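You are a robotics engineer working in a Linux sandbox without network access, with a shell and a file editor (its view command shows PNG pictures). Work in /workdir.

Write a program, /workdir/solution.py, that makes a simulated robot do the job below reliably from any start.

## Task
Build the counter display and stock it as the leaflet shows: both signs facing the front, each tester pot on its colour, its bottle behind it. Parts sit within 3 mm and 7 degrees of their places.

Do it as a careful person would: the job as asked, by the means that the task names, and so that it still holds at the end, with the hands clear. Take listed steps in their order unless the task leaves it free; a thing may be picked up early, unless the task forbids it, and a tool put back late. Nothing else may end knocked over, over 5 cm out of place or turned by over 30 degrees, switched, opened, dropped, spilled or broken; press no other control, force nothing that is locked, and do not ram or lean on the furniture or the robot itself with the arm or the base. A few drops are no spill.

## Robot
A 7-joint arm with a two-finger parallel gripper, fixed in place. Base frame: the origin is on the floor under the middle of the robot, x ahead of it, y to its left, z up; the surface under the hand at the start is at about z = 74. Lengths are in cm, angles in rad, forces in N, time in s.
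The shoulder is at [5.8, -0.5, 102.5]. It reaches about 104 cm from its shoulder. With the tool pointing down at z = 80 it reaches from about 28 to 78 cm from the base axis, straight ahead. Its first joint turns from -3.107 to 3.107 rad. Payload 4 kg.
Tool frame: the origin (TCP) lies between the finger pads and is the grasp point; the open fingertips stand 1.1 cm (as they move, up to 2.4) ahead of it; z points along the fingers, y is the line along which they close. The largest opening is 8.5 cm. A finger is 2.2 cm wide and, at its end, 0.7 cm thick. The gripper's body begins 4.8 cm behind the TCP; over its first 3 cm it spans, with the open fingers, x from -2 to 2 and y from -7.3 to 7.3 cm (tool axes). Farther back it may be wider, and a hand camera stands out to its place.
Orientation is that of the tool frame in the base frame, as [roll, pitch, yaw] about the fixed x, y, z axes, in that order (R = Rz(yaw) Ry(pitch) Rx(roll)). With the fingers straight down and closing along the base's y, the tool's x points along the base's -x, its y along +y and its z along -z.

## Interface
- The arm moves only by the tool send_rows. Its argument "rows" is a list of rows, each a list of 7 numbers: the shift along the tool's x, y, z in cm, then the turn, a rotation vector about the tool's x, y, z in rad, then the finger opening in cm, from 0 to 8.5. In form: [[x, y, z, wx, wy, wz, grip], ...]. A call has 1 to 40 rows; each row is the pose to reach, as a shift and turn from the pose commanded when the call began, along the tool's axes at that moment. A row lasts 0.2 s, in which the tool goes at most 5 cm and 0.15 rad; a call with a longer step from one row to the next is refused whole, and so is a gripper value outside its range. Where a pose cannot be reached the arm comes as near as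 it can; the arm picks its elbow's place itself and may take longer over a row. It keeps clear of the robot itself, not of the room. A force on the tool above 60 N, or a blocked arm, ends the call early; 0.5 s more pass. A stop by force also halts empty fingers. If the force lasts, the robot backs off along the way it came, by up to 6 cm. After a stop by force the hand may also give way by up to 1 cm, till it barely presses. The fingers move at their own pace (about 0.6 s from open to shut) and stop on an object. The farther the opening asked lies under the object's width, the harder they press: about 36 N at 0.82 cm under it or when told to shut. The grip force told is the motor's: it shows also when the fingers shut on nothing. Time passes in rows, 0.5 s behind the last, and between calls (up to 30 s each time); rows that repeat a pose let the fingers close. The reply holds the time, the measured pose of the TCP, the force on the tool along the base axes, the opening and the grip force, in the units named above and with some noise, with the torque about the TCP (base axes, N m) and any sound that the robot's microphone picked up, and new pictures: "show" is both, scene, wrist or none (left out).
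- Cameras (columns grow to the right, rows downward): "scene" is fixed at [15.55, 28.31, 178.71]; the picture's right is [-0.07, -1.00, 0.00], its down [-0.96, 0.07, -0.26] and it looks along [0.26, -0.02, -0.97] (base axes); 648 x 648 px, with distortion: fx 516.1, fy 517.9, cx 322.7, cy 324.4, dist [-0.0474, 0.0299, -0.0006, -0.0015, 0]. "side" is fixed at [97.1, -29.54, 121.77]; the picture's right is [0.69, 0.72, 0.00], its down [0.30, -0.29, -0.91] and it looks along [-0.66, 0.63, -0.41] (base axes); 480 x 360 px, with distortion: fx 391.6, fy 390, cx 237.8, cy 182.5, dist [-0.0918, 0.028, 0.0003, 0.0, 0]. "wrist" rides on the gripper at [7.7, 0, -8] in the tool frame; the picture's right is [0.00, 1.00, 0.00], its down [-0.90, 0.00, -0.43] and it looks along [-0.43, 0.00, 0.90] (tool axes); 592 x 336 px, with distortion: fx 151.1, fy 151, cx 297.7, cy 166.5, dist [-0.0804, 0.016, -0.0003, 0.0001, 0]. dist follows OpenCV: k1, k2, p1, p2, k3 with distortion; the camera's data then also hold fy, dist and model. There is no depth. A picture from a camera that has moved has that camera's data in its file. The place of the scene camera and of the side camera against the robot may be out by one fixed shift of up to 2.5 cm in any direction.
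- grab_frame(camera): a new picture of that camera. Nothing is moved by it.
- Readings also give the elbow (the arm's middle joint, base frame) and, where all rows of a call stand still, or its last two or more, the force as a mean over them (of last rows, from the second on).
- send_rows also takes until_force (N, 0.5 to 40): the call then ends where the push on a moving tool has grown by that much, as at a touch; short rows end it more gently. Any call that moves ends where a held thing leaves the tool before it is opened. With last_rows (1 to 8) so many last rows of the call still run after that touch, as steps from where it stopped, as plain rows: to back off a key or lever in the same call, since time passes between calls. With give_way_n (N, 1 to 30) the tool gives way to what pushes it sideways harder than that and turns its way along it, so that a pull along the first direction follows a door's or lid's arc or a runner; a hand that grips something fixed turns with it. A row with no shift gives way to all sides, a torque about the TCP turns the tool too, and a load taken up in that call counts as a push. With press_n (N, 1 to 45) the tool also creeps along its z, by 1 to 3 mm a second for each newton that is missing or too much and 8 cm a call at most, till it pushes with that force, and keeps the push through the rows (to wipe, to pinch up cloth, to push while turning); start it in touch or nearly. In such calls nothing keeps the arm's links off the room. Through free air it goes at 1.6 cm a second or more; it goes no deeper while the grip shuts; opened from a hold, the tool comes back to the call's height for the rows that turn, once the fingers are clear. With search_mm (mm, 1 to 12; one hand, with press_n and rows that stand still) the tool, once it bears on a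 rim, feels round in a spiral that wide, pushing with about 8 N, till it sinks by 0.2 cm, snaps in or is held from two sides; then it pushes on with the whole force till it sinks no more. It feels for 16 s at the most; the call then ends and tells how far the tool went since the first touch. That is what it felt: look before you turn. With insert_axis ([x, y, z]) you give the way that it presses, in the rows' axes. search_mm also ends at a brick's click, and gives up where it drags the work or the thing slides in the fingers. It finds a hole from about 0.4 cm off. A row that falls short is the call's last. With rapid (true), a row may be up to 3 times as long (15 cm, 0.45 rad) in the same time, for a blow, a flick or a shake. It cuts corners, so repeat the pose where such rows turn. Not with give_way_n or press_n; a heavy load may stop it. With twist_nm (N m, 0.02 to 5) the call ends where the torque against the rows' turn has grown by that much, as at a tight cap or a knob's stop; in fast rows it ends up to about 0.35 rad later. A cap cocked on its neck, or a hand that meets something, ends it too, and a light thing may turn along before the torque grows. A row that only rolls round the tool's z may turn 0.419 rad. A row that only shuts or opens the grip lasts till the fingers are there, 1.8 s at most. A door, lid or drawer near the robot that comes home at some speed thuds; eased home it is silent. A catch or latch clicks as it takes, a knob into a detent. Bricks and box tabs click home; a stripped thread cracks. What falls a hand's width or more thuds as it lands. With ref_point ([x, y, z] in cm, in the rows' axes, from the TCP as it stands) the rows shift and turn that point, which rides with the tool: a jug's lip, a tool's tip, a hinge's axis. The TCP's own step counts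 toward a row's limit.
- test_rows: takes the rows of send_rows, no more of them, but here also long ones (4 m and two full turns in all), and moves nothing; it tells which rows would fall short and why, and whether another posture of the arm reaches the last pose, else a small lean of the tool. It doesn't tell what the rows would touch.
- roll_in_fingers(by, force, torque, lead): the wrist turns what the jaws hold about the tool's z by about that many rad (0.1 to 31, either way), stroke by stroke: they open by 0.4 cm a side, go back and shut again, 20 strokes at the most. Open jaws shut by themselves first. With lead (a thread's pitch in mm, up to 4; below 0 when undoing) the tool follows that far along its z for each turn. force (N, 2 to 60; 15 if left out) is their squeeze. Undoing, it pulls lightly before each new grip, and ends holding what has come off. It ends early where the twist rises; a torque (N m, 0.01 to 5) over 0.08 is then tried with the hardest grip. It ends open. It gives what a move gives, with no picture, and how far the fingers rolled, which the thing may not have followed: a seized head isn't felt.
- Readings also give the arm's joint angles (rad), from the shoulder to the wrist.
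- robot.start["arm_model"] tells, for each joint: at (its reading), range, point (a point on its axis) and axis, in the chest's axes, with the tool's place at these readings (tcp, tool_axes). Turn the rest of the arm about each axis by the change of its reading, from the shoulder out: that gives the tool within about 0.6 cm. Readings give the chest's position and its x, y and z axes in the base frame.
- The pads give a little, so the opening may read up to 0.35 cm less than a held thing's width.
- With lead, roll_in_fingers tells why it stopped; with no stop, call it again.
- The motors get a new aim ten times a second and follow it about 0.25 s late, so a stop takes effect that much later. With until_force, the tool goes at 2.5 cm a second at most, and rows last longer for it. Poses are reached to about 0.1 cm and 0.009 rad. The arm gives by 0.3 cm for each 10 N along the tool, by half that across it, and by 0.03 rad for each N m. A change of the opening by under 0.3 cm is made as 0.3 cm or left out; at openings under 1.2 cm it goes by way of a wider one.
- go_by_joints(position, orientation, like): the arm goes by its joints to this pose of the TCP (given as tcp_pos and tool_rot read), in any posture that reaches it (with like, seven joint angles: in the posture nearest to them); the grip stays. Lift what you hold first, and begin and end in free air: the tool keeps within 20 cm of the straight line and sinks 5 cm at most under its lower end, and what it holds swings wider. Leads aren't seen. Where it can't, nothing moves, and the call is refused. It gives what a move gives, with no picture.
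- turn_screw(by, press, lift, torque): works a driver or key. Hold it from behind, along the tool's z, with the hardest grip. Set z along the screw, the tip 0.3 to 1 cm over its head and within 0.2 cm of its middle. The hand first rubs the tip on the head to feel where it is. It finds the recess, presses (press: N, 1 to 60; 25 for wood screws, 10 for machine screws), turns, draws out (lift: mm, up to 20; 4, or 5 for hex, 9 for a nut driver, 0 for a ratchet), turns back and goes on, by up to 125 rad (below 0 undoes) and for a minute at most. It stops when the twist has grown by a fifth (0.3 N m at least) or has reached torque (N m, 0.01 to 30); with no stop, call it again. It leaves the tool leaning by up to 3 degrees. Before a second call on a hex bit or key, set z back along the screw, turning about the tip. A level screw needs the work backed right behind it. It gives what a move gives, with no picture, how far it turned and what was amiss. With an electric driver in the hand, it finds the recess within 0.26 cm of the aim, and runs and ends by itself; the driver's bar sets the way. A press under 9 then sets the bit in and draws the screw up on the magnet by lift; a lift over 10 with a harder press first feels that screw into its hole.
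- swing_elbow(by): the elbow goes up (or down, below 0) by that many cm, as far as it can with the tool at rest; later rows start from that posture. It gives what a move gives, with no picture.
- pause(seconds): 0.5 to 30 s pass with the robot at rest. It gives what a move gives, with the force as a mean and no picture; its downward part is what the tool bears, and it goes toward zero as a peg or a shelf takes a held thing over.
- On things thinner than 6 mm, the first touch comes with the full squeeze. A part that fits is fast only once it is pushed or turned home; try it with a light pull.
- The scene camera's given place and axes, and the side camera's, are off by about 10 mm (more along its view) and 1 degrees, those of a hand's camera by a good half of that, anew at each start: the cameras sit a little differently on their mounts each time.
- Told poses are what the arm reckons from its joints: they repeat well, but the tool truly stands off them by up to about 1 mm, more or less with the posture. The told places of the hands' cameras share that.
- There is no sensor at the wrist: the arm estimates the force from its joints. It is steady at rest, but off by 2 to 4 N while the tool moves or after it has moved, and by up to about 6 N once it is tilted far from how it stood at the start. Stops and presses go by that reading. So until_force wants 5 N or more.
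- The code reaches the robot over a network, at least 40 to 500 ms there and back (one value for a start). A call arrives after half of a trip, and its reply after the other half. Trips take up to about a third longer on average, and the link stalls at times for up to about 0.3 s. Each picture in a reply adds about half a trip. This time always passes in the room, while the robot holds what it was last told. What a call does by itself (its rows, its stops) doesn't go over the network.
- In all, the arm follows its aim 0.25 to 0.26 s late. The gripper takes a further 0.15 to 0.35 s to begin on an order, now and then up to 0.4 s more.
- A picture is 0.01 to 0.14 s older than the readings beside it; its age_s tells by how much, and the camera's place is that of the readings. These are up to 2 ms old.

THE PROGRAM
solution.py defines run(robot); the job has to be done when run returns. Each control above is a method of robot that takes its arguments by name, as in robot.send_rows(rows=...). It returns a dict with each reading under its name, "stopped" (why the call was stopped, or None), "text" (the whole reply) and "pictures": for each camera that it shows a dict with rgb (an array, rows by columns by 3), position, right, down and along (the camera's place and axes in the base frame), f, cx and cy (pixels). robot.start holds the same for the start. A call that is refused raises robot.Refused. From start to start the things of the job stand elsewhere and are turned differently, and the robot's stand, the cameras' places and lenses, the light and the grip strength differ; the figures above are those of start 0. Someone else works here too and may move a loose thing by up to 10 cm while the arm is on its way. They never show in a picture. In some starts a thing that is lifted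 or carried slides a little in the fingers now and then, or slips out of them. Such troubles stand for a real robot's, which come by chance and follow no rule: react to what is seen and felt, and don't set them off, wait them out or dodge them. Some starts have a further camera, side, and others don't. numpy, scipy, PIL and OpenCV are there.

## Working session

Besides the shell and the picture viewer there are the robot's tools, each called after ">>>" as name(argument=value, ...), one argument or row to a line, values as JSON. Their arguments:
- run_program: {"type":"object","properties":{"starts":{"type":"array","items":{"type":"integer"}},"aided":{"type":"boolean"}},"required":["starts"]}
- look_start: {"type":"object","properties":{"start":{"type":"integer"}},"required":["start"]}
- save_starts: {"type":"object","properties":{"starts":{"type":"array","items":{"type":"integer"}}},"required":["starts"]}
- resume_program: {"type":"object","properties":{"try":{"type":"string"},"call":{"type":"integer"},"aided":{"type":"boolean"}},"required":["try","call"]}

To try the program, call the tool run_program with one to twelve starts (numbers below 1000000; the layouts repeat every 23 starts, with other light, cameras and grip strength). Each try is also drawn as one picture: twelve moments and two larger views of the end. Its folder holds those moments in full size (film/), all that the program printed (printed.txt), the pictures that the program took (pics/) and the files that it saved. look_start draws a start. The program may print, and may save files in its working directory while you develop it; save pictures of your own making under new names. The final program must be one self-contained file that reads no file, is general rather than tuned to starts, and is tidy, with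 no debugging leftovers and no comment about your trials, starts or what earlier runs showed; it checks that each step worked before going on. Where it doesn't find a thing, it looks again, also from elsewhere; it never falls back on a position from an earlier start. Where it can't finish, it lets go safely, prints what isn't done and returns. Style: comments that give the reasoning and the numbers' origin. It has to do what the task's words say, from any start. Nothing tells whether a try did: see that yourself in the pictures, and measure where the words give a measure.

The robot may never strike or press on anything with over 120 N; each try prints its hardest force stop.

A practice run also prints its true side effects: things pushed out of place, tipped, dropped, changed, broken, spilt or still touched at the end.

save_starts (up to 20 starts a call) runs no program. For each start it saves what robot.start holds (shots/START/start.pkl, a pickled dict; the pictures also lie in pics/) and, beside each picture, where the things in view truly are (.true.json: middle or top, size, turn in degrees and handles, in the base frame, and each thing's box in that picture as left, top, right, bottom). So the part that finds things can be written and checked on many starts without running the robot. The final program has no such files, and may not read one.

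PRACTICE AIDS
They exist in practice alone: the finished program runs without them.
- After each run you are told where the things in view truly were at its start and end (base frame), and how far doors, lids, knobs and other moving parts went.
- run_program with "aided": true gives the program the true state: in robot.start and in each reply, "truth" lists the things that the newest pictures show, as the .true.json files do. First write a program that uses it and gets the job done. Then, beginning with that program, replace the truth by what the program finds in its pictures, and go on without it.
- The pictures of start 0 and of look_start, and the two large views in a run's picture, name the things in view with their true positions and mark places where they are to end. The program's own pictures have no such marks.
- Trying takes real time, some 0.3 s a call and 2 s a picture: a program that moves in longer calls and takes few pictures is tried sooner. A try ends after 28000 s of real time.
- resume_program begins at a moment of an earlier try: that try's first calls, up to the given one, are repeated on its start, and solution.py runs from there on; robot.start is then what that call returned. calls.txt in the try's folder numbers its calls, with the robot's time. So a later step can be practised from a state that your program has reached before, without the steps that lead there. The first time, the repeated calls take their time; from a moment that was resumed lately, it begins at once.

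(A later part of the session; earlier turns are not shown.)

View /tmp/a.png

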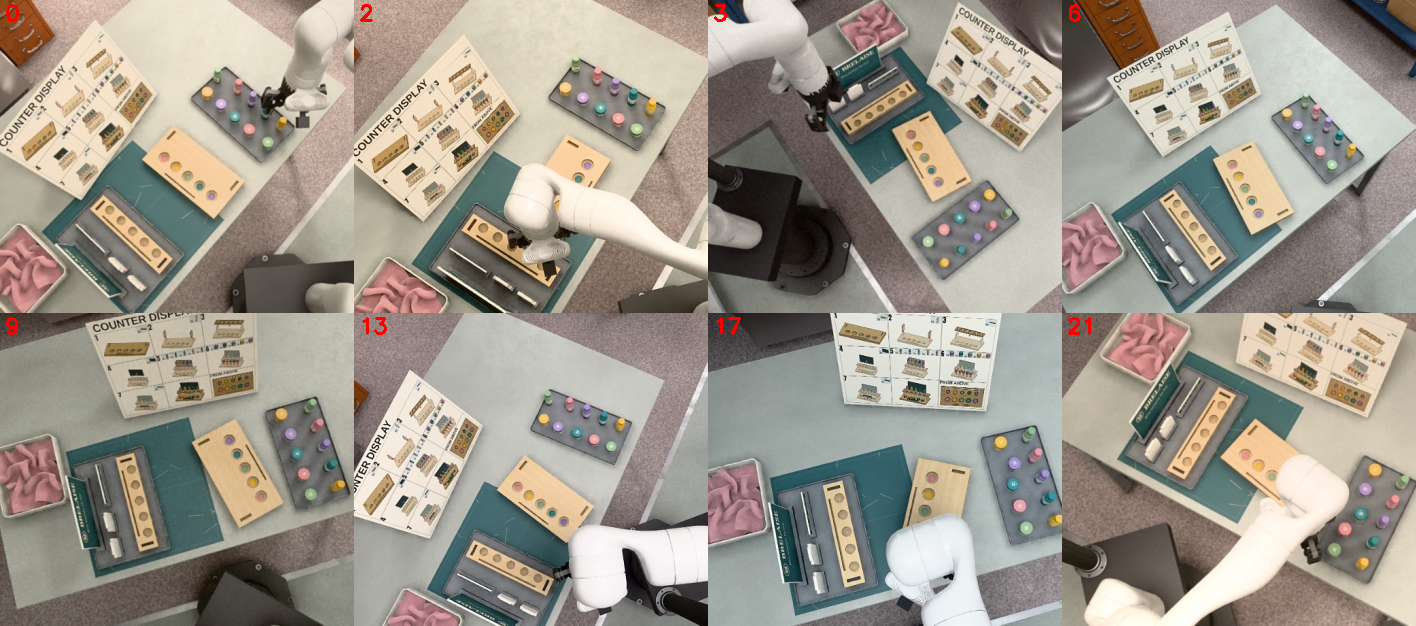

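```bash
cd /workdir/dev; wc -l p*.py; cat p0_head.py p1_geom.py
```

```text
   43 p0_debug.py
    9 p0_head.py
  275 p1_geom.py
  267 p2_vision.py
  146 p3_arm.py
  409 p4_bench.py
  665 p5_job.py
 1814 total
"""Builds the counter display and stocks it, in the leaflet's order: sides, step, header board, bottles, pots, sign.

All is measured with the hand camera, by fitting the edges of the parts' models to its pictures. The camera is
first corrected on the base, since its told mount is off by ten times the play of the holes. Each part is then
measured from close by, taken, checked in the hand, lowered into its hole till it touches, and looked at in its
seat. What has slipped, fallen or been moved is looked for again and, if need be, stood up on a free spot first.

Lengths are in cm, angles in rad and forces in N; poses are in the robot's base frame unless a name says otherwise.
"""
import collections
import functools
import itertools

import cv2
import numpy as np
from scipy.ndimage import gaussian_filter1d, maximum_filter
from scipy.optimize import least_squares, linear_sum_assignment
from scipy.spatial.transform import Rotation

inv, norm = np.linalg.inv, np.linalg.norm
UP = np.array([0.0, 0.0, 1.0])


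# ---------------------------------------------------------------- poses (4 x 4, cm)

def pose(at=(0, 0, 0), yaw=0.0, pitch=0.0, roll=0.0):
    T = np.eye(4)
    T[:3, :3] = Rotation.from_euler("xyz", [roll, pitch, yaw]).as_matrix()
    T[:3, 3] = at
    return T


def twist(v):
    """The pose for a shift v[:3] and a rotation vector v[3:6]."""
    T = pose(v[:3])
    T[:3, :3] = Rotation.from_rotvec(v[3:6]).as_matrix()
    return T


def untwist(T):
    return np.r_[T[:3, 3], Rotation.from_matrix(T[:3, :3]).as_rotvec()]


def apply(T, points):
    return np.asarray(points) @ T[:3, :3].T + T[:3, 3]


def raised(T, dz):
    return pose((0, 0, dz)) @ T


def yaw_of(T):
    return np.arctan2(T[1, 0], T[0, 0])


def tilt_of(T):
    return np.arccos(np.clip(T[2, 2], -1, 1))


def wrap(angle):
    return (angle + np.pi) % (2 * np.pi) - np.pi


def unit(v):
    return v / np.maximum(norm(v, axis=-1, keepdims=True), 1e-9)


# ---------------------------------------------------------------- shapes

class Solid:
    """A box, or a cylinder about z, given by its middle and its size."""

    def __init__(self, middle, size, is_round=False):
        self.middle, self.half, self.is_round = np.array(middle, float), np.array(size) / 2, is_round

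    def distance(self, points):
        """Signed distance of the points from the surface."""
        d = np.abs(points - self.middle)
        if self.is_round:
            d = np.stack([np.hypot(d[..., 0], d[..., 1]), d[..., 2]], -1) - self.half[1:]
        else:
            d = d - self.half
        return norm(np.maximum(d, 0), axis=-1) + np.minimum(d.max(-1), 0)

    def blocks(self, eye, points, grow=0.0, upto=1.0):
        """Which rays from the eye meet the solid within `upto` times the way to the points."""
        start, ray, half = eye - self.middle, points - eye + 1e-9, self.half + grow
        a, b = (-half - start) / ray, (half - start) / ray
        enter, leave = np.minimum(a, b).max(-1), np.maximum(a, b).min(-1)
        if self.is_round:
            rr = (ray[..., :2] ** 2).sum(-1)
            nearest = -(ray[..., :2] @ start[:2]) / rr
            chord = nearest ** 2 - (start[:2] @ start[:2] - half[0] ** 2) / rr
            root = np.where(chord > 0, np.sqrt(np.abs(chord)), -1.0)
            enter, leave = np.maximum(enter, nearest - root), np.minimum(leave, nearest + root)
        return (0 < enter) & (enter < leave) & (enter < upto)

    def skin(self):
        """Points all over the surface, at most about a centimetre apart."""
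        grid = np.stack(np.meshgrid(*(np.linspace(-1, 1, 2 + int(2 * h)) for h in self.half)), -1).reshape(-1, 3)
        grid = grid[np.abs(grid).max(1) > 0.999]
        if self.is_round:
            grid[:, :2] = unit(grid[:, :2]) * np.abs(grid[:, :2]).max(1, keepdims=True)
        return grid * self.half + self.middle

    def wires(self, eye):
        """Points and tangents of all lines that may form the outline seen from the eye."""
        points, tangents = [], []
        if self.is_round:
            toward = eye - self.middle
            graze = np.arccos(min(1.0, self.half[0] / max(np.hypot(*toward[:2]), 1e-6)))
            for s in (-1, 1):
                ring = around(28)
                points.append(ring * self.half[0] + s * self.half[2] * UP)
                tangents.append(np.cross(UP, ring))
                a = np.arctan2(toward[1], toward[0]) + s * graze
                line = spread(2 * self.half[2])[:, None] * UP
                points.append(line + self.half[0] * np.array([np.cos(a), np.sin(a), 0]))
                tangents.append(np.tile(UP, (len(line), 1)))
        else:
            for k, s, t in itertools.product(range(3), (-1, 1), (-1, 1)):
                line = spread(2 * self.half[k])[:, None] * np.eye(3)[k]
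                points.append(line + np.roll([0, s, t], k) * self.half)
                tangents.append(np.tile(np.eye(3)[k], (len(line), 1)))
        return np.vstack(points) + self.middle, np.vstack(tangents)


def spread(length):
    """Places along a line; they keep off its corners, which the lens's blur rounds."""
    n = int(np.clip(length / 0.3, 2, 28))
    return np.linspace(-1, 1, n) * max(length / 2 - 0.2, length / 8)


def around(n):
    a = np.arange(n) * 2 * np.pi / n
    return np.stack([np.cos(a), np.sin(a), 0 * a], 1)


def rectangle(middle, width, height, sign, across=(0, 1, 0)):
    """Points on a rectangle, and at each the way from its brighter to its darker side."""
    x, y = np.array([1.0, 0, 0]), np.array(across, float)
    points, ways = [], []
    for s, (a, la, b, lb) in itertools.product((-1, 1), ((x, width, y, height), (y, height, x, width))):
        line = spread(la)[:, None] * a + s * b * lb / 2 + middle
        points.append(line)
        ways.append(np.tile(sign * s * b, (len(line), 1)))
    return np.vstack(points), np.vstack(ways)


def circle(middle, diameter, sign):
    return around(20) * diameter / 2 + middle, sign * around(20)


class Shape:
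    """A part's model. Its origin is the middle of its underside, its front is -y, the fingers close along y.

    `rims` are lines of known contrast on the face whose normal is `face`; `holes` are cut out of the top; `tinted`
    are the solids that show a tester's colour; `dark` is a sign's print; `seam` is the height of a lid's lower edge.
    """

    def __init__(self, name, solids, rims=(), face=UP, holes=(), tinted=None, dark=None, seam=None):
        self.name, self.solids, self.face, self.holes, self.seam = name, solids, np.array(face, float), holes, seam
        self.rims = [np.vstack([r[k] for r in rims] + [np.zeros((0, 3))]) for k in (0, 1)]
        self.tinted, self.dark, self.is_round = tinted or solids, dark, solids[0].is_round
        self.height = max(s.middle[2] + s.half[2] for s in solids)
        self.half = np.r_[np.max([s.half[:2] for s in solids], axis=0), self.height / 2]

    def skin(self):
        points = np.vstack([s.skin() for s in self.solids])
        return points[self.distance(points) > -0.05]

    def blocks(self, eye, points, grow=0.0, upto=1.0):
        return np.any([s.blocks(eye, points, grow, upto) for s in self.solids], axis=0)

    def distance(self, points):
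        return np.min([s.distance(points) for s in self.solids], axis=0)

    def edges(self, eye):
        """The edges seen from the eye: points, tangents, ways outward, and which are darker outward."""
        points, ways = self.rims
        facing = unit(eye - points) @ self.face > 0.25  # seen flatter, neighbouring rims run together
        lines = [(points[facing], np.cross(self.face, ways[facing]), ways[facing], True)]
        if self.seam:
            ring = around(28)
            points = ring * self.half[0] + self.seam * UP
            facing = (unit(eye - points) * ring).sum(1) > 0.25
            lines.append((points[facing], np.cross(UP, ring[facing]), np.tile(UP, (facing.sum(), 1)), False))
        if not self.holes:  # a wooden board's lower edges drown in its shadow
            p, t = (np.vstack(a) for a in zip(*(s.wires(eye) for s in self.solids)))
            out = unit(np.cross(t, p - eye))
            plus, minus = (self.blocks(eye, p + s * 0.02 * out, upto=9) for s in (1, -1))
            out[plus] *= -1
            lines.append((p[plus != minus], t[plus != minus], out[plus != minus], False))
        points, tangents, ways = (np.vstack([line[k] for line in lines]) for k in range(3))
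        return points, tangents, ways, np.concatenate([np.full(len(line[0]), line[3]) for line in lines])


# The kit's sizes, measured in close views of the hand camera. Each hole is about 0.06 cm wider
# than what goes into it.
PITCH, SLOT_X = 4.8, 12.8  # from well to well; from the middle to a side's slot
BASE_SLOT_Y, BASE_WELL_Y, BASE_GROOVE_Y = 4.3, -2.6, -6.3
STEP_WELL_Y, STEP_GROOVE_Y = -0.9, 1.8
STEP_TOP = 1.8 + 4.5 + 1.4  # over the table, when the step lies on the sides' shoulders


def board(name, size, slot_y, well_y, well, groove_y, groove):
    top = size[2]
    holes = [Solid((s * SLOT_X, slot_y, top), (0.86, 3.66, 1)) for s in (-1, 1)]
    holes.append(Solid((0, groove_y, top), (*groove, 1)))
    holes += [Solid((i * PITCH, well_y, top), (well, well, 1), True) for i in range(-2, 3)]
    rims = [rectangle((0, 0, top), *size[:2], 1)]
    rims += [circle(h.middle, 2 * h.half[0], -1) if h.is_round else rectangle(h.middle, *2 * h.half[:2], -1)
             for h in holes]
    return Shape(name, [Solid((0, 0, top / 2), size)], rims, holes=holes)


def sign_board(name, size, margin, foot):
    """A white board with a dark print on its front, which leaves a margin, and a wider one at its foot."""
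    length, thickness, height = size
    dark = Solid((0, -thickness / 2, (foot + height - margin) / 2), (length - 2 * margin, 0.1, height - margin - foot))
    rim = rectangle(dark.middle, *2 * dark.half[::2], -1, UP)
    return Shape(name, [Solid((0, 0, height / 2), size)], [rim], face=(0, -1, 0), dark=dark)


def drum(diameter, low, high):
    return Solid((0, 0, (low + high) / 2), (diameter, diameter, high - low), True)


BASE = board("base", (29, 15, 1.8), BASE_SLOT_Y, BASE_WELL_Y, 3.56, BASE_GROOVE_Y, (12.13, 0.48))
STEP = board("step", (28.6, 5.6, 1.4), 0, STEP_WELL_Y, 2.72, STEP_GROOVE_Y, (20.13, 0.56))
SIDE = Shape("side", [Solid((0, 0, 3.25), (0.8, 5.4, 4.5)), Solid((0, 0, 3.25), (0.8, 3.56, 6.5))])
HEADER = sign_board("header board", (20, 0.5, 12.6), 0.05, 0.05)
SIGN = sign_board("front sign", (12, 0.4, 2.9), 0.12, 1.15)
SIGNS = (HEADER, SIGN)
# The testers' ends are rounded, so their outlines look a little shorter than 3.2 and 7.2 cm.
POT = Shape("pot", [drum(3.38, 0.08, 3.17)], [circle((0, 0, 3.17), 3.36, 1)], tinted=[drum(3.38, 2.3, 3.17)], seam=2.1)
BOTTLE = Shape("bottle", [drum(2.6, 0.08, 5.1), drum(2.08, 5.1, 7.15)], [circle((0, 0, 7.15), 2.06, 1)])
# An A3 board that leans back by about 0.45 rad. Its origin is the middle of its foot line; it has 1 to 3 cm to spare.
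LEAFLET = Shape("leaflet", [Solid((9, 0, 16), (20, 48, 34))])


def tip_ahead(opening):
    """How far the fingertips stand ahead of the TCP: 1.1 cm when open, 2.4 when shut, on a 5.75 cm link."""
    return 1.1 + np.sqrt(5.75 ** 2 - (opening / 2 - 0.55) ** 2) - 4.4


@functools.lru_cache(None)
def hand_shape(opening):
    """The gripper in the tool frame, from its given sizes and its outline in the pictures."""
    tip, half = tip_ahead(opening), opening / 2
    solids = [Solid((0, 0, -8.5), (7.5, 7.5, 4), True), Solid((0, 0, -20), (8.4, 8.4, 20), True),
              Solid((-4.7, 0, -8.5), (2.2, 3.4, 4)), Solid((8.4, 0, -9.7), (3.8, 3.4, 3.6)),
              Solid((6.3, 0, -15), (4.6, 9.4, 3.4))]
    # Each finger hangs on two links, which swing out as it opens; small boxes follow them in y and z.
    swing = 0.7 - np.arcsin((half - 0.55) / 5.75) - 0.12
    knuckle = (3.06 + 3.17 * np.cos(swing), -9 + 3.17 * np.sin(swing))
    links = (((half + 0.8, tip - 5.1), (1.3, -8.4), 3.9), ((half + 2.5, tip - 5.7), knuckle, 2.7),
             ((half + 1.2, tip - 4.0), (half + 2.5, tip - 5.7), 1.6), (knuckle, (3.1, -9), 2.7))
    for s in (-1, 1):
        solids += [Solid((0, s * (half + 0.35), tip - 1.9), (2.2, 0.7, 3.8)),
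                   Solid((0, s * (half + 1.0), tip - 2.4), (1.5, 0.7, 3.6))]
        for start, end, width in links:
            solids += [Solid((0, s * y, z), (width, 1.2, 1.2)) for y, z in np.linspace(start, end, 4, False)]
    return Shape("hand", solids)


class Thing:
    """A part in the room: its shape, its pose while that is known and, for a tester, its hue.

    `sunk` is how much of its foot is hidden in a holder or a hole; `host` is what it has been put into;
    `last` is where it was before it got lost; `home` is the pose that it was first taken from.
    """

    def __init__(self, shape, place=None, hue=None, sunk=0.0):
        self.shape, self.place, self.hue, self.sunk = shape, place, hue, sunk
        self.host = self.last = self.home = None

    @property
    def middle(self):
        return apply(self.place, self.shape.half[2] * UP)

    def distance(self, points):
        return self.shape.distance(apply(inv(self.place), points))
```

```bash
cd /workdir/dev; cat p2_vision.py
```

```text
# ---------------------------------------------------------------- seeing

class Lens:
    """A camera's told data and the corrections to them: mount (6), focal length, centre (2), bloom."""

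    def __init__(self, picture, carrier):
        told = np.eye(4)
        told[:3] = np.stack([picture[k] for k in ("right", "down", "along", "position")], 1)
        self.told = inv(carrier) @ twist(untwist(told))
        self.focal = np.array([picture["f"], picture.get("fy", picture["f"])])
        self.centre = np.array([picture["cx"], picture["cy"]])
        self.dist = picture.get("dist", np.zeros(5))
        self.white = np.ones(3)
        self.correct(np.zeros(10))

    def correct(self, fix):
        self.fix, self.mount = fix, self.told @ twist(fix)

    def project(self, points):
        """Pixels of points in the camera's frame; what is behind or far aside lands off the picture."""
        depth = np.maximum(points[..., 2], 1e-3)
        x, y = np.clip(points[..., 0] / depth, -3, 3), np.clip(points[..., 1] / depth, -3, 3)
        k1, k2, p1, p2, k3 = self.dist
        rr = x * x + y * y
        gain = 1 + rr * (k1 + rr * (k2 + rr * k3))
        bent = np.stack([x * gain + 2 * p1 * x * y + p2 * (rr + 2 * x * x),
                         y * gain + p1 * (rr + 2 * y * y) + 2 * p2 * x * y], -1)
        return bent * self.focal * (1 + self.fix[6]) + self.centre + self.fix[7:9]


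class View:
    """A picture with the pose of what carries its camera, and what stood in front of it."""

    def __init__(self, picture, lens, carrier, screens):
        self.rgb, self.lens, self.carrier, self.screens = picture["rgb"].astype(np.float32), lens, carrier, screens

    @property
    def camera(self):
        return self.carrier @ self.lens.mount

    def project(self, points):
        return self.lens.project(apply(inv(self.camera), points))

    def sample(self, pixels):
        """Colours at a 2-d array of pixels, less the colour cast."""
        pixels = np.clip(pixels, -9, 9999).astype(np.float32)
        return cv2.remap(self.rgb, pixels[..., 0], pixels[..., 1], cv2.INTER_CUBIC,
                         borderMode=cv2.BORDER_REPLICATE) / self.lens.white

    def sees(self, points, others=()):
        """Which points lie in the picture with neither the robot nor another thing in front."""
        pixels = self.project(points)
        free = ((pixels > 5) & (pixels < np.array(self.rgb.shape[1::-1]) - 6)).all(-1)
        for things, grow, upto in ((self.screens, 0.2, 1.0), (others, 0.06, 0.985)):
            for thing in things:
                back = inv(thing.place)
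                free &= ~thing.shape.blocks(apply(back, self.camera[:3, 3]), apply(back, points), grow, upto)
        return free


class Match:
    """A shape's edges paired with the edges found within `reach` pixels of them in one view."""

    def __init__(self, view, thing, place, reach, others=()):
        points, tangents, ways, signed = thing.shape.edges(apply(inv(place), view.camera[:3, 3]))
        seen = view.sees(apply(place, points), others) & (points[:, 2] > thing.sunk - 0.01)
        for other in others:  # the rim of a filled hole is no clear edge
            seen &= other.distance(apply(place, points)) > 0.25
        self.view, self.points, self.expected = view, points[seen], int(seen.sum())
        self.found = self.normals = np.zeros((0, 2))
        self.fall = np.zeros(0)
        if not self.expected:
            return
        at, along, out = (view.project(apply(place, self.points + 0.02 * d))
                          for d in (0, tangents[seen], ways[seen]))
        along = unit(along - at)
        normals = along[:, ::-1] * [1, -1]
        normals *= np.sign(((out - at) * normals).sum(1))[:, None]
        steps = np.arange(-reach - 1.5, reach + 1.51, 0.25)
        lines = at[:, None] + steps[:, None] * normals[:, None]
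        profile = np.mean([view.sample(lines + k * along[:, None]) for k in (-0.8, 0, 0.8)], axis=0)
        slope = gaussian_filter1d(profile, 2, axis=1, order=1) * 4  # grey levels a pixel
        strength = norm(slope, axis=2)
        peak = (strength == maximum_filter(strength, (1, 3))) & (np.abs(steps) <= reach)
        peak &= ~(signed[seen, None] & (slope[..., 0] > 0))
        # Grain reaches about 4 levels a pixel. Among clear edges the nearest wins.
        merit = (peak & (strength > 6)) * np.minimum(strength, 25) * np.exp(-(steps / reach) ** 2)
        i = np.flatnonzero(merit.max(1) > 0)
        j = merit[i].argmax(1)
        a, b, c = (strength[i, j + k] for k in (-1, 0, 1))
        offset = steps[j] + 0.125 * (a - c) / np.minimum(a - 2 * b + c, -1e-6)
        self.points, self.normals = self.points[i], normals[i]
        self.found = at[i] + offset[:, None] * self.normals
        self.fall = -slope[i, j].sum(1) / b / np.sqrt(3)  # 1 where it gets darker outward

    def misses(self, place):
        """Pixels from each found edge to the model's. Bright faces bloom a little over dark ones."""
        gap = ((self.view.project(apply(place, self.points)) - self.found) * self.normals).sum(1)
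        return gap + self.view.lens.fix[9] * self.fall


class Fit:
    """A shape's pose fitted to the edges in some views.

    `slack` is the doubt in the guess, in cm along and rad about the axes of `frame`, which is the shape's
    own unless given. `support` is the share of the edges due to be seen that were found in place.
    """

    def __init__(self, thing, guess, views, slack, reaches=(5, 3, 2, 1.5), others=(), frame=None):
        frame = guess if frame is None else frame
        slack, v, within = np.array(slack, float), np.zeros(6), inv(frame) @ guess
        for reach in reaches:
            matches = [Match(view, thing, frame @ twist(v) @ within, reach, others) for view in views]
            for scale in (reach / 2, reach / 4, reach / 5):
                places = [frame @ twist(v + d) @ within for d in np.vstack([np.zeros(6), 1e-4 * np.eye(6)])]
                miss, *moved = (np.concatenate([m.misses(place) for m in matches]) for place in places)
                slopes = (np.array(moved) - miss) / 1e-4
                # Neighbouring points share their errors, so each counts as good to one pixel only.
                weighed = slopes / (1 + (miss / scale) ** 2)
                v = v - np.linalg.solve(weighed @ slopes.T + np.diag(slack ** -2), weighed @ miss + v / slack ** 2)
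        self.place, self.expected = frame @ twist(v) @ within, sum(m.expected for m in matches)
        miss = np.concatenate([m.misses(self.place) for m in matches])
        self.support = (1 / (1 + (miss / 0.8) ** 4)).sum() / max(self.expected, 25 * len(views))


def best_fit(fits):
    return max(fits, key=lambda fit: fit.support)


def calibrate(lens, sightings):
    """Corrects the lens so that all views agree on the level base; gives the base's pose.

    A sighting is a view with the base's pose as that view alone shows it. Views with the hand turned
    and leaning tell the mount's errors from the base's place.
    """
    slack = np.array([1, 1, 1.5, 0.015, 0.015, 0.015, 0.003, 1, 1, 0.3, 9, 9, 3, 0.3])
    matches = [Match(view, Thing(BASE), seen, 2) for view, seen in sightings]
    guess = pose(sightings[0][1][:3, 3], yaw_of(sightings[0][1]))
    x = np.r_[lens.fix, np.zeros(4)]

    def settle(x):
        lens.correct(x[:10].copy())
        return guess @ pose(x[10:13], x[13])

    def misses(x, scale):
        base = settle(x)
        miss = np.concatenate([m.misses(base) for m in matches])
        return np.r_[np.sign(miss) * scale * np.sqrt(np.log1p((miss / scale) ** 2)), x / slack]

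    for scale in (3, 0.5):
        x = least_squares(misses, x, args=(scale,), x_scale=slack, max_nfev=15).x
        matches = [Match(view, Thing(BASE), settle(x), 1.5) for view, _ in sightings]
    return settle(x)


def hue_of(rgb):
    """The colour less its grey, as a complex number: its angle is the hue, its size the saturation."""
    r, g, b = rgb[..., 0], rgb[..., 1], rgb[..., 2]
    return (r - (g + b) / 2 + 0.866j * (g - b)) / (rgb.max(-1) + 30)


def likeness(thing, rgb):
    """A value that is higher on the thing's top than around it; 1 is a clear contrast."""
    if thing.hue is not None:
        turned = hue_of(rgb) * np.exp(-1j * thing.hue)
        return np.maximum(turned.real - 0.9 * np.abs(turned.imag), 0) / 0.04
    if thing.shape.holes:
        return (2.5 * rgb[..., 0] - 1.5 * rgb[..., 2]) / 25  # wood: bright, and more red than blue
    return rgb.min(-1) / 15  # white


def candidates(thing, rest, views, middle, radius, count):
    """The likeliest poses, best first, of a thing that rests as `rest`, but for a shift and a turn about z.

    The views are laid onto level cuts through the thing, where they agree on the cut only; its
    outline is then compared with every place and turn.
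    """
    shape = thing.shape
    cell, blur = (0.3, 1.3) if shape.holes else (0.2, 0.9)
    solids = shape.solids if thing.hue is None else shape.tinted
    skin = apply(rest, np.vstack([solid.skin() for solid in solids]))
    low, high = skin[:, 2].min(), skin[:, 2].max() - 0.01
    standing = abs(rest[2, 2]) > 0.5
    # A bottle's pale cap alone is too faint; a lying tester is widest at its axis.
    shares = (0.5,) if shape.is_round and not standing else (1, 0.8, 0.6) if shape is BOTTLE else (1,)

    def outline(picture):
        return cv2.GaussianBlur(picture, (0, 0), blur) - cv2.GaussianBlur(picture, (0, 0), 3 * blur)

    def plane(extent, share):
        line = np.arange(-int(extent / cell), int(extent / cell) + 1) * cell
        return np.stack([*np.meshgrid(line, line), np.full((len(line),) * 2, low + share * (high - low))], -1)

    size = norm(skin[:, :2], axis=1).max()
    total, weight = 0, 0.5 * len(shares)
    for share, view in itertools.product(shares, views):
        ground = plane(radius + size, share) + [middle[0], middle[1], 0]
        free = cv2.resize(view.sees(ground[::4, ::4]).astype(np.float32), ground.shape[:2])
        total = total + free * np.tanh(outline(likeness(thing, view.sample(view.project(ground)))))
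        weight = weight + free
    evidence = (total / weight).astype(np.float32)
    cut = apply(inv(rest), plane(size + 1.5, shares[len(shares) // 2]))
    inside = np.min([solid.distance(cut) for solid in solids], axis=0)
    for hole in shape.holes:
        inside = np.maximum(inside, -hole.distance(cut))
    stencil = (inside < 0).astype(np.float32)
    printed = shape.dark and rest[2, :3] @ shape.face > 0.5
    if printed:  # the print is darker than the table, and about as dark as the mat
        stencil[shape.dark.distance(cut) < 0] = -0.5
    stencil = outline(cv2.GaussianBlur(stencil, (0, 0), 0.5))
    stencil /= np.abs(stencil).sum()
    lopsided = shape.holes or printed or shape.is_round and not standing
    span = 2 * np.pi if lopsided else 0 if shape.is_round else np.pi
    best, best_yaw = np.full(evidence.shape, -1, np.float32), np.zeros(evidence.shape)
    for yaw in np.arange(0, span + 1e-3, 2 * cell / size):  # from turn to turn the ends move by 2 cells
        turn = cv2.getRotationMatrix2D((len(stencil) // 2,) * 2, -np.degrees(yaw), 1)
        score = cv2.filter2D(evidence, -1, cv2.warpAffine(stencil, turn, stencil.shape), borderType=0)
        best_yaw[score > best] = yaw
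        best = np.maximum(best, score)
    peaks = np.argwhere((best == maximum_filter(best, int(2 / cell))) & (best > 0.05))
    peaks = sorted(map(tuple, peaks), key=lambda k: -best[k])[:count]
    return [(pose((*ground[k][:2], 0), best_yaw[k]) @ rest, best[k]) for k in peaks]


def foot_line(views, frame, length):
    """The clearest line ahead of the frame where a grey shadow ends at something bright: its pose and score (0..1)."""
    cell = 0.25
    ground = apply(frame, np.stack(np.meshgrid(np.arange(0, 30, cell), np.arange(-50, 50, cell), 0), -1)[:, :, 0])
    total, weight = 0, 0.5
    for view in views:
        rgb = view.sample(view.project(ground))
        free = cv2.resize(view.sees(ground[::4, ::4]).astype(np.float32), ground.shape[1::-1])
        rise = gaussian_filter1d(np.log(rgb[..., 0].clip(0) + 30), 1.5, axis=1, order=1) / cell
        grey = np.roll(abs(hue_of(rgb)) < 0.15, 5, axis=1)  # the edge of a coloured mat does not count
        total, weight = total + free * grey * np.tanh(rise / 0.1), weight + free
    evidence, half, found = (total / weight).astype(np.float32), int(length / 2 / cell), []
    for yaw in np.arange(-0.6, 0.6, 0.015):
        stencil, end = np.zeros((2 * half + 1,) * 2, np.float32), half * np.array([-np.sin(yaw), np.cos(yaw)])
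        cv2.line(stencil, np.int32(np.round(half - end)), np.int32(np.round(half + end)), 1)
        score = cv2.filter2D(evidence, -1, stencil / stencil.sum(), borderType=0)
        found.append((pose(ground.reshape(-1, 3)[score.argmax()], yaw_of(frame) + yaw), score.max()))
    return max(found, key=lambda pair: pair[1])


def colour_at(points, views, others=()):
    """The median colour of these points over all views; black where none sees them."""
    colours = np.vstack([view.sample(view.project(points)[None])[0][view.sees(points, others)] for view in views])
    return np.median(colours, axis=0) if len(colours) else np.zeros(3)


def has_its_hue(thing, place, views, others):
    """Whether a tester there would show its own colour. The five hues lie 0.9 rad or more apart."""
    skin = np.vstack([solid.skin() for solid in thing.shape.tinted])
    hue = hue_of(colour_at(apply(place, skin[skin[:, 2] > 0.7 * thing.shape.height]), views,
                           [*others, Thing(thing.shape, place)]))
    return abs(hue) > 0.04 and abs(wrap(np.angle(hue) - thing.hue)) < 0.45


def print_on(sign, view, others):
    """How teal the upper third of the sign is in the view: 0.1 or more between the letters, 0 if blank."""
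    half = sign.shape.half
    face = [(x * half[0], 0, z * half[2]) for x in np.linspace(-0.9, 0.9, 19) for z in (1.4, 1.6, 1.8)]
    face = apply(sign.place, face)
    red, green, _ = view.sample(view.project(face)[None])[0][view.sees(face, others)].T
    return np.percentile((green - red) / (green + red + 10), 75) if len(red) else 0.0
```

```bash
cd /workdir/dev; cat p3_arm.py
```

```text
# ---------------------------------------------------------------- moving

class Trouble(Exception):
    """A step did not work as planned."""


class Stuck(Trouble):
    """A trouble that more of the same is unlikely to cure."""


class Halt(Exception):
    """The job cannot go on safely."""


def tool_pose(at, heading, lean=0.0, roll=0.0):
    """Fingers down, the camera's side toward `heading`; `lean` tips the wrist to the camera's side."""
    return pose(at, heading, lean, np.pi + roll)


def angles_of(tool):
    """The tool's heading, lean and roll."""
    return np.array([yaw_of(tool), -np.arcsin(np.clip(tool[2, 0], -1, 1)), np.arctan2(-tool[2, 1], -tool[2, 2])])


def backed(tool, length):
    """The pose drawn back upward, square to the line on which the fingers close."""
    return pose(length * unit(UP - tool[2, 1] * tool[:3, 1])) @ tool


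class Arm:
    """Moves the tool to poses in the base frame and keeps the newest readings."""

    def __init__(self, robot):
        self.robot = robot
        self.read(robot.start)
        model = robot.start["arm_model"]
        joints = np.array(model["point"]) + robot.start["chest position"]
        self.shoulder = joints[1]
        self.upper, self.fore, self.hand = norm(np.diff([*joints[1:6:2], self.tool[:3, 3]], axis=0), axis=1)
        self.wrist_range = model["range"][5][1] - 0.12
        self.grip = 8.5
        self.lens = Lens(robot.start["pictures"]["wrist"], self.tool)

    def read(self, reply):
        roll, pitch, yaw = reply["tool_rot"]
        self.tool, self.width, self.reply = pose(reply["tcp_pos"], yaw, pitch, roll), reply["width"], reply

    def wrist(self, tool):
        return tool[:3, 3] - self.hand * tool[:3, 2] - self.shoulder

    def bearing(self, point):
        return np.arctan2(*(point - self.shoulder)[1::-1])

    def winding(self, tool):
        """About what the last joint reads at this pose."""
        return wrap(angles_of(tool)[0] - self.bearing(self.wrist(tool) + self.shoulder))

    def reaches(self, tool):
        """Whether the arm gets there with its elbow up and bent, and its wrist bent inward and within range."""
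        wrist = self.wrist(tool)
        far, outward = norm(wrist), unit(wrist * [1, 1, 0])
        if far > self.upper + self.fore - 1.5 or norm(wrist[:2]) < 24:
            return False
        dip = np.arccos((far ** 2 + self.fore ** 2 - self.upper ** 2) / (2 * far * self.fore))  # by the law of cosines
        rise = np.arcsin(wrist[2] / far) - dip
        forearm, under = np.cos(rise) * outward + np.sin(rise) * UP, np.sin(rise) * outward - np.cos(rise) * UP
        return forearm @ tool[:3, 2] > np.cos(self.wrist_range) and under @ tool[:3, 2] > 0.1

    def within_reach(self, tool):
        """The pose, if need be leaned by up to 0.4 rad and then shifted, so that the wrist is nearer to mid-range."""
        level = self.wrist(tool) * [1, 1, 0]
        way, eased = (52 - norm(level)) * unit(level), tool
        for k in np.arange(0.01, 1.4, 0.01):
            if self.reaches(eased):
                break
            eased = twist([*tool[:3, 3] + max(k - 0.4, 0) * way, *min(k, 0.4) * np.cross(UP, unit(way))])
            eased[:3, :3] = eased[:3, :3] @ tool[:3, :3]
        return eased

    def path(self, start, goals, pace, eased=False):
        """Poses a row apart on straight lines through the goals; the last joint never passes its stop."""
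        at, angles, poses = start[:3, 3], angles_of(start), []
        last_joint = self.reply["joint angles"][6]
        winding = last_joint + wrap(self.winding(start) - last_joint)
        for goal in goals:
            shift, turn = goal[:3, 3] - at, wrap(angles_of(goal) - angles)
            spin = self.winding(goal) - winding
            spin = wrap(spin) if abs(wrap(spin)) < 0.3 else spin  # no full turn for a small correction
            turn[0], winding = spin + wrap(turn[0] - spin), winding + spin
            rows = max(norm(shift) / pace, norm(turn) / 0.125, 1)
            t = np.linspace(0, 1, 1 + int(np.ceil(rows + 2 * eased)))[1:]
            if eased and len(t) > 3:  # the first and last two rows are shorter, so nothing jerks in the grip
                t = np.cumsum(np.r_[1 / 3, 2 / 3, np.ones(len(t) - 4), 2 / 3, 1 / 3]) / (len(t) - 2)
            poses += [self.within_reach(tool_pose(at + k * shift, *(angles + k * turn))) for k in t]
            at, angles = at + shift, angles + turn
        return poses

    def follow(self, poses, grip=None, show="none", **options):
        """Sends the poses as rows. Tells whether they all ran."""
        self.grip = self.grip if grip is None else float(np.clip(grip, 0, 8.5))
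        poses, before = list(poses), self.tool
        while poses:
            rows = []
            # A rotation vector jumps at half a turn, so a call ends before that.
            while poses and len(rows) < 40 and not (rows and norm(rows[-1][3:6]) > 2.8):
                step = untwist(inv(before) @ poses[0])
                share = max(norm(step[:3]) / 4.8, norm(step[3:]) / 0.14)  # a row may have 5 cm and 0.15 rad
                before = poses.pop(0) if share <= 1 else before @ twist(step / np.ceil(share))
                rows.append([*untwist(inv(self.tool) @ before).tolist(), self.grip])
            try:
                self.read(self.robot.send_rows(rows=rows, show="none" if poses else show, **options))
            except self.robot.Refused as refusal:
                raise Trouble(f"a move was refused: {refusal}") from refusal
            note("rows", len(rows), options, self.reply)  #D
            short, before = untwist(inv(self.tool) @ before), self.tool
            if self.reply["stopped"] or norm(short[:3]) > 1.5 or norm(short[3:]) > 0.06:
                return False
        return True

    def move(self, *goals, pace=4.0, rest=2, **options):
        poses = self.path(self.tool, goals, pace, "until_force" not in options)
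        return self.follow(poses + poses[-1:] * rest, **options)

    def stay(self, rows, **options):
        return self.follow([self.tool] * rows, **options)

    def view_from(self, tool, opening, picture=None):
        picture = picture or self.robot.start["pictures"]["wrist"]
        return View(picture, self.lens, tool, [Thing(hand_shape(round(opening, 1)), tool)])

    def view(self):
        """The hand camera's picture of the last reply, or a new one."""
        pictures = self.reply["pictures"] or {}
        if "wrist" not in pictures:
            pictures = self.robot.grab_frame(camera="wrist")["pictures"]
        view = self.view_from(self.tool, self.width, pictures["wrist"])
        keep_view(view, self)  #D
        return view

    def aimed(self, target, heading, lean, distance):
        """The tool's pose at which the camera has the target that far off, 0.2 rad above the fingers' picture."""
        turned = tool_pose((0, 0, 0), heading, lean)
        camera = turned @ self.lens.mount
        return pose(target - apply(camera, distance * unit(np.array([0, -0.2, 1])))) @ turned
```

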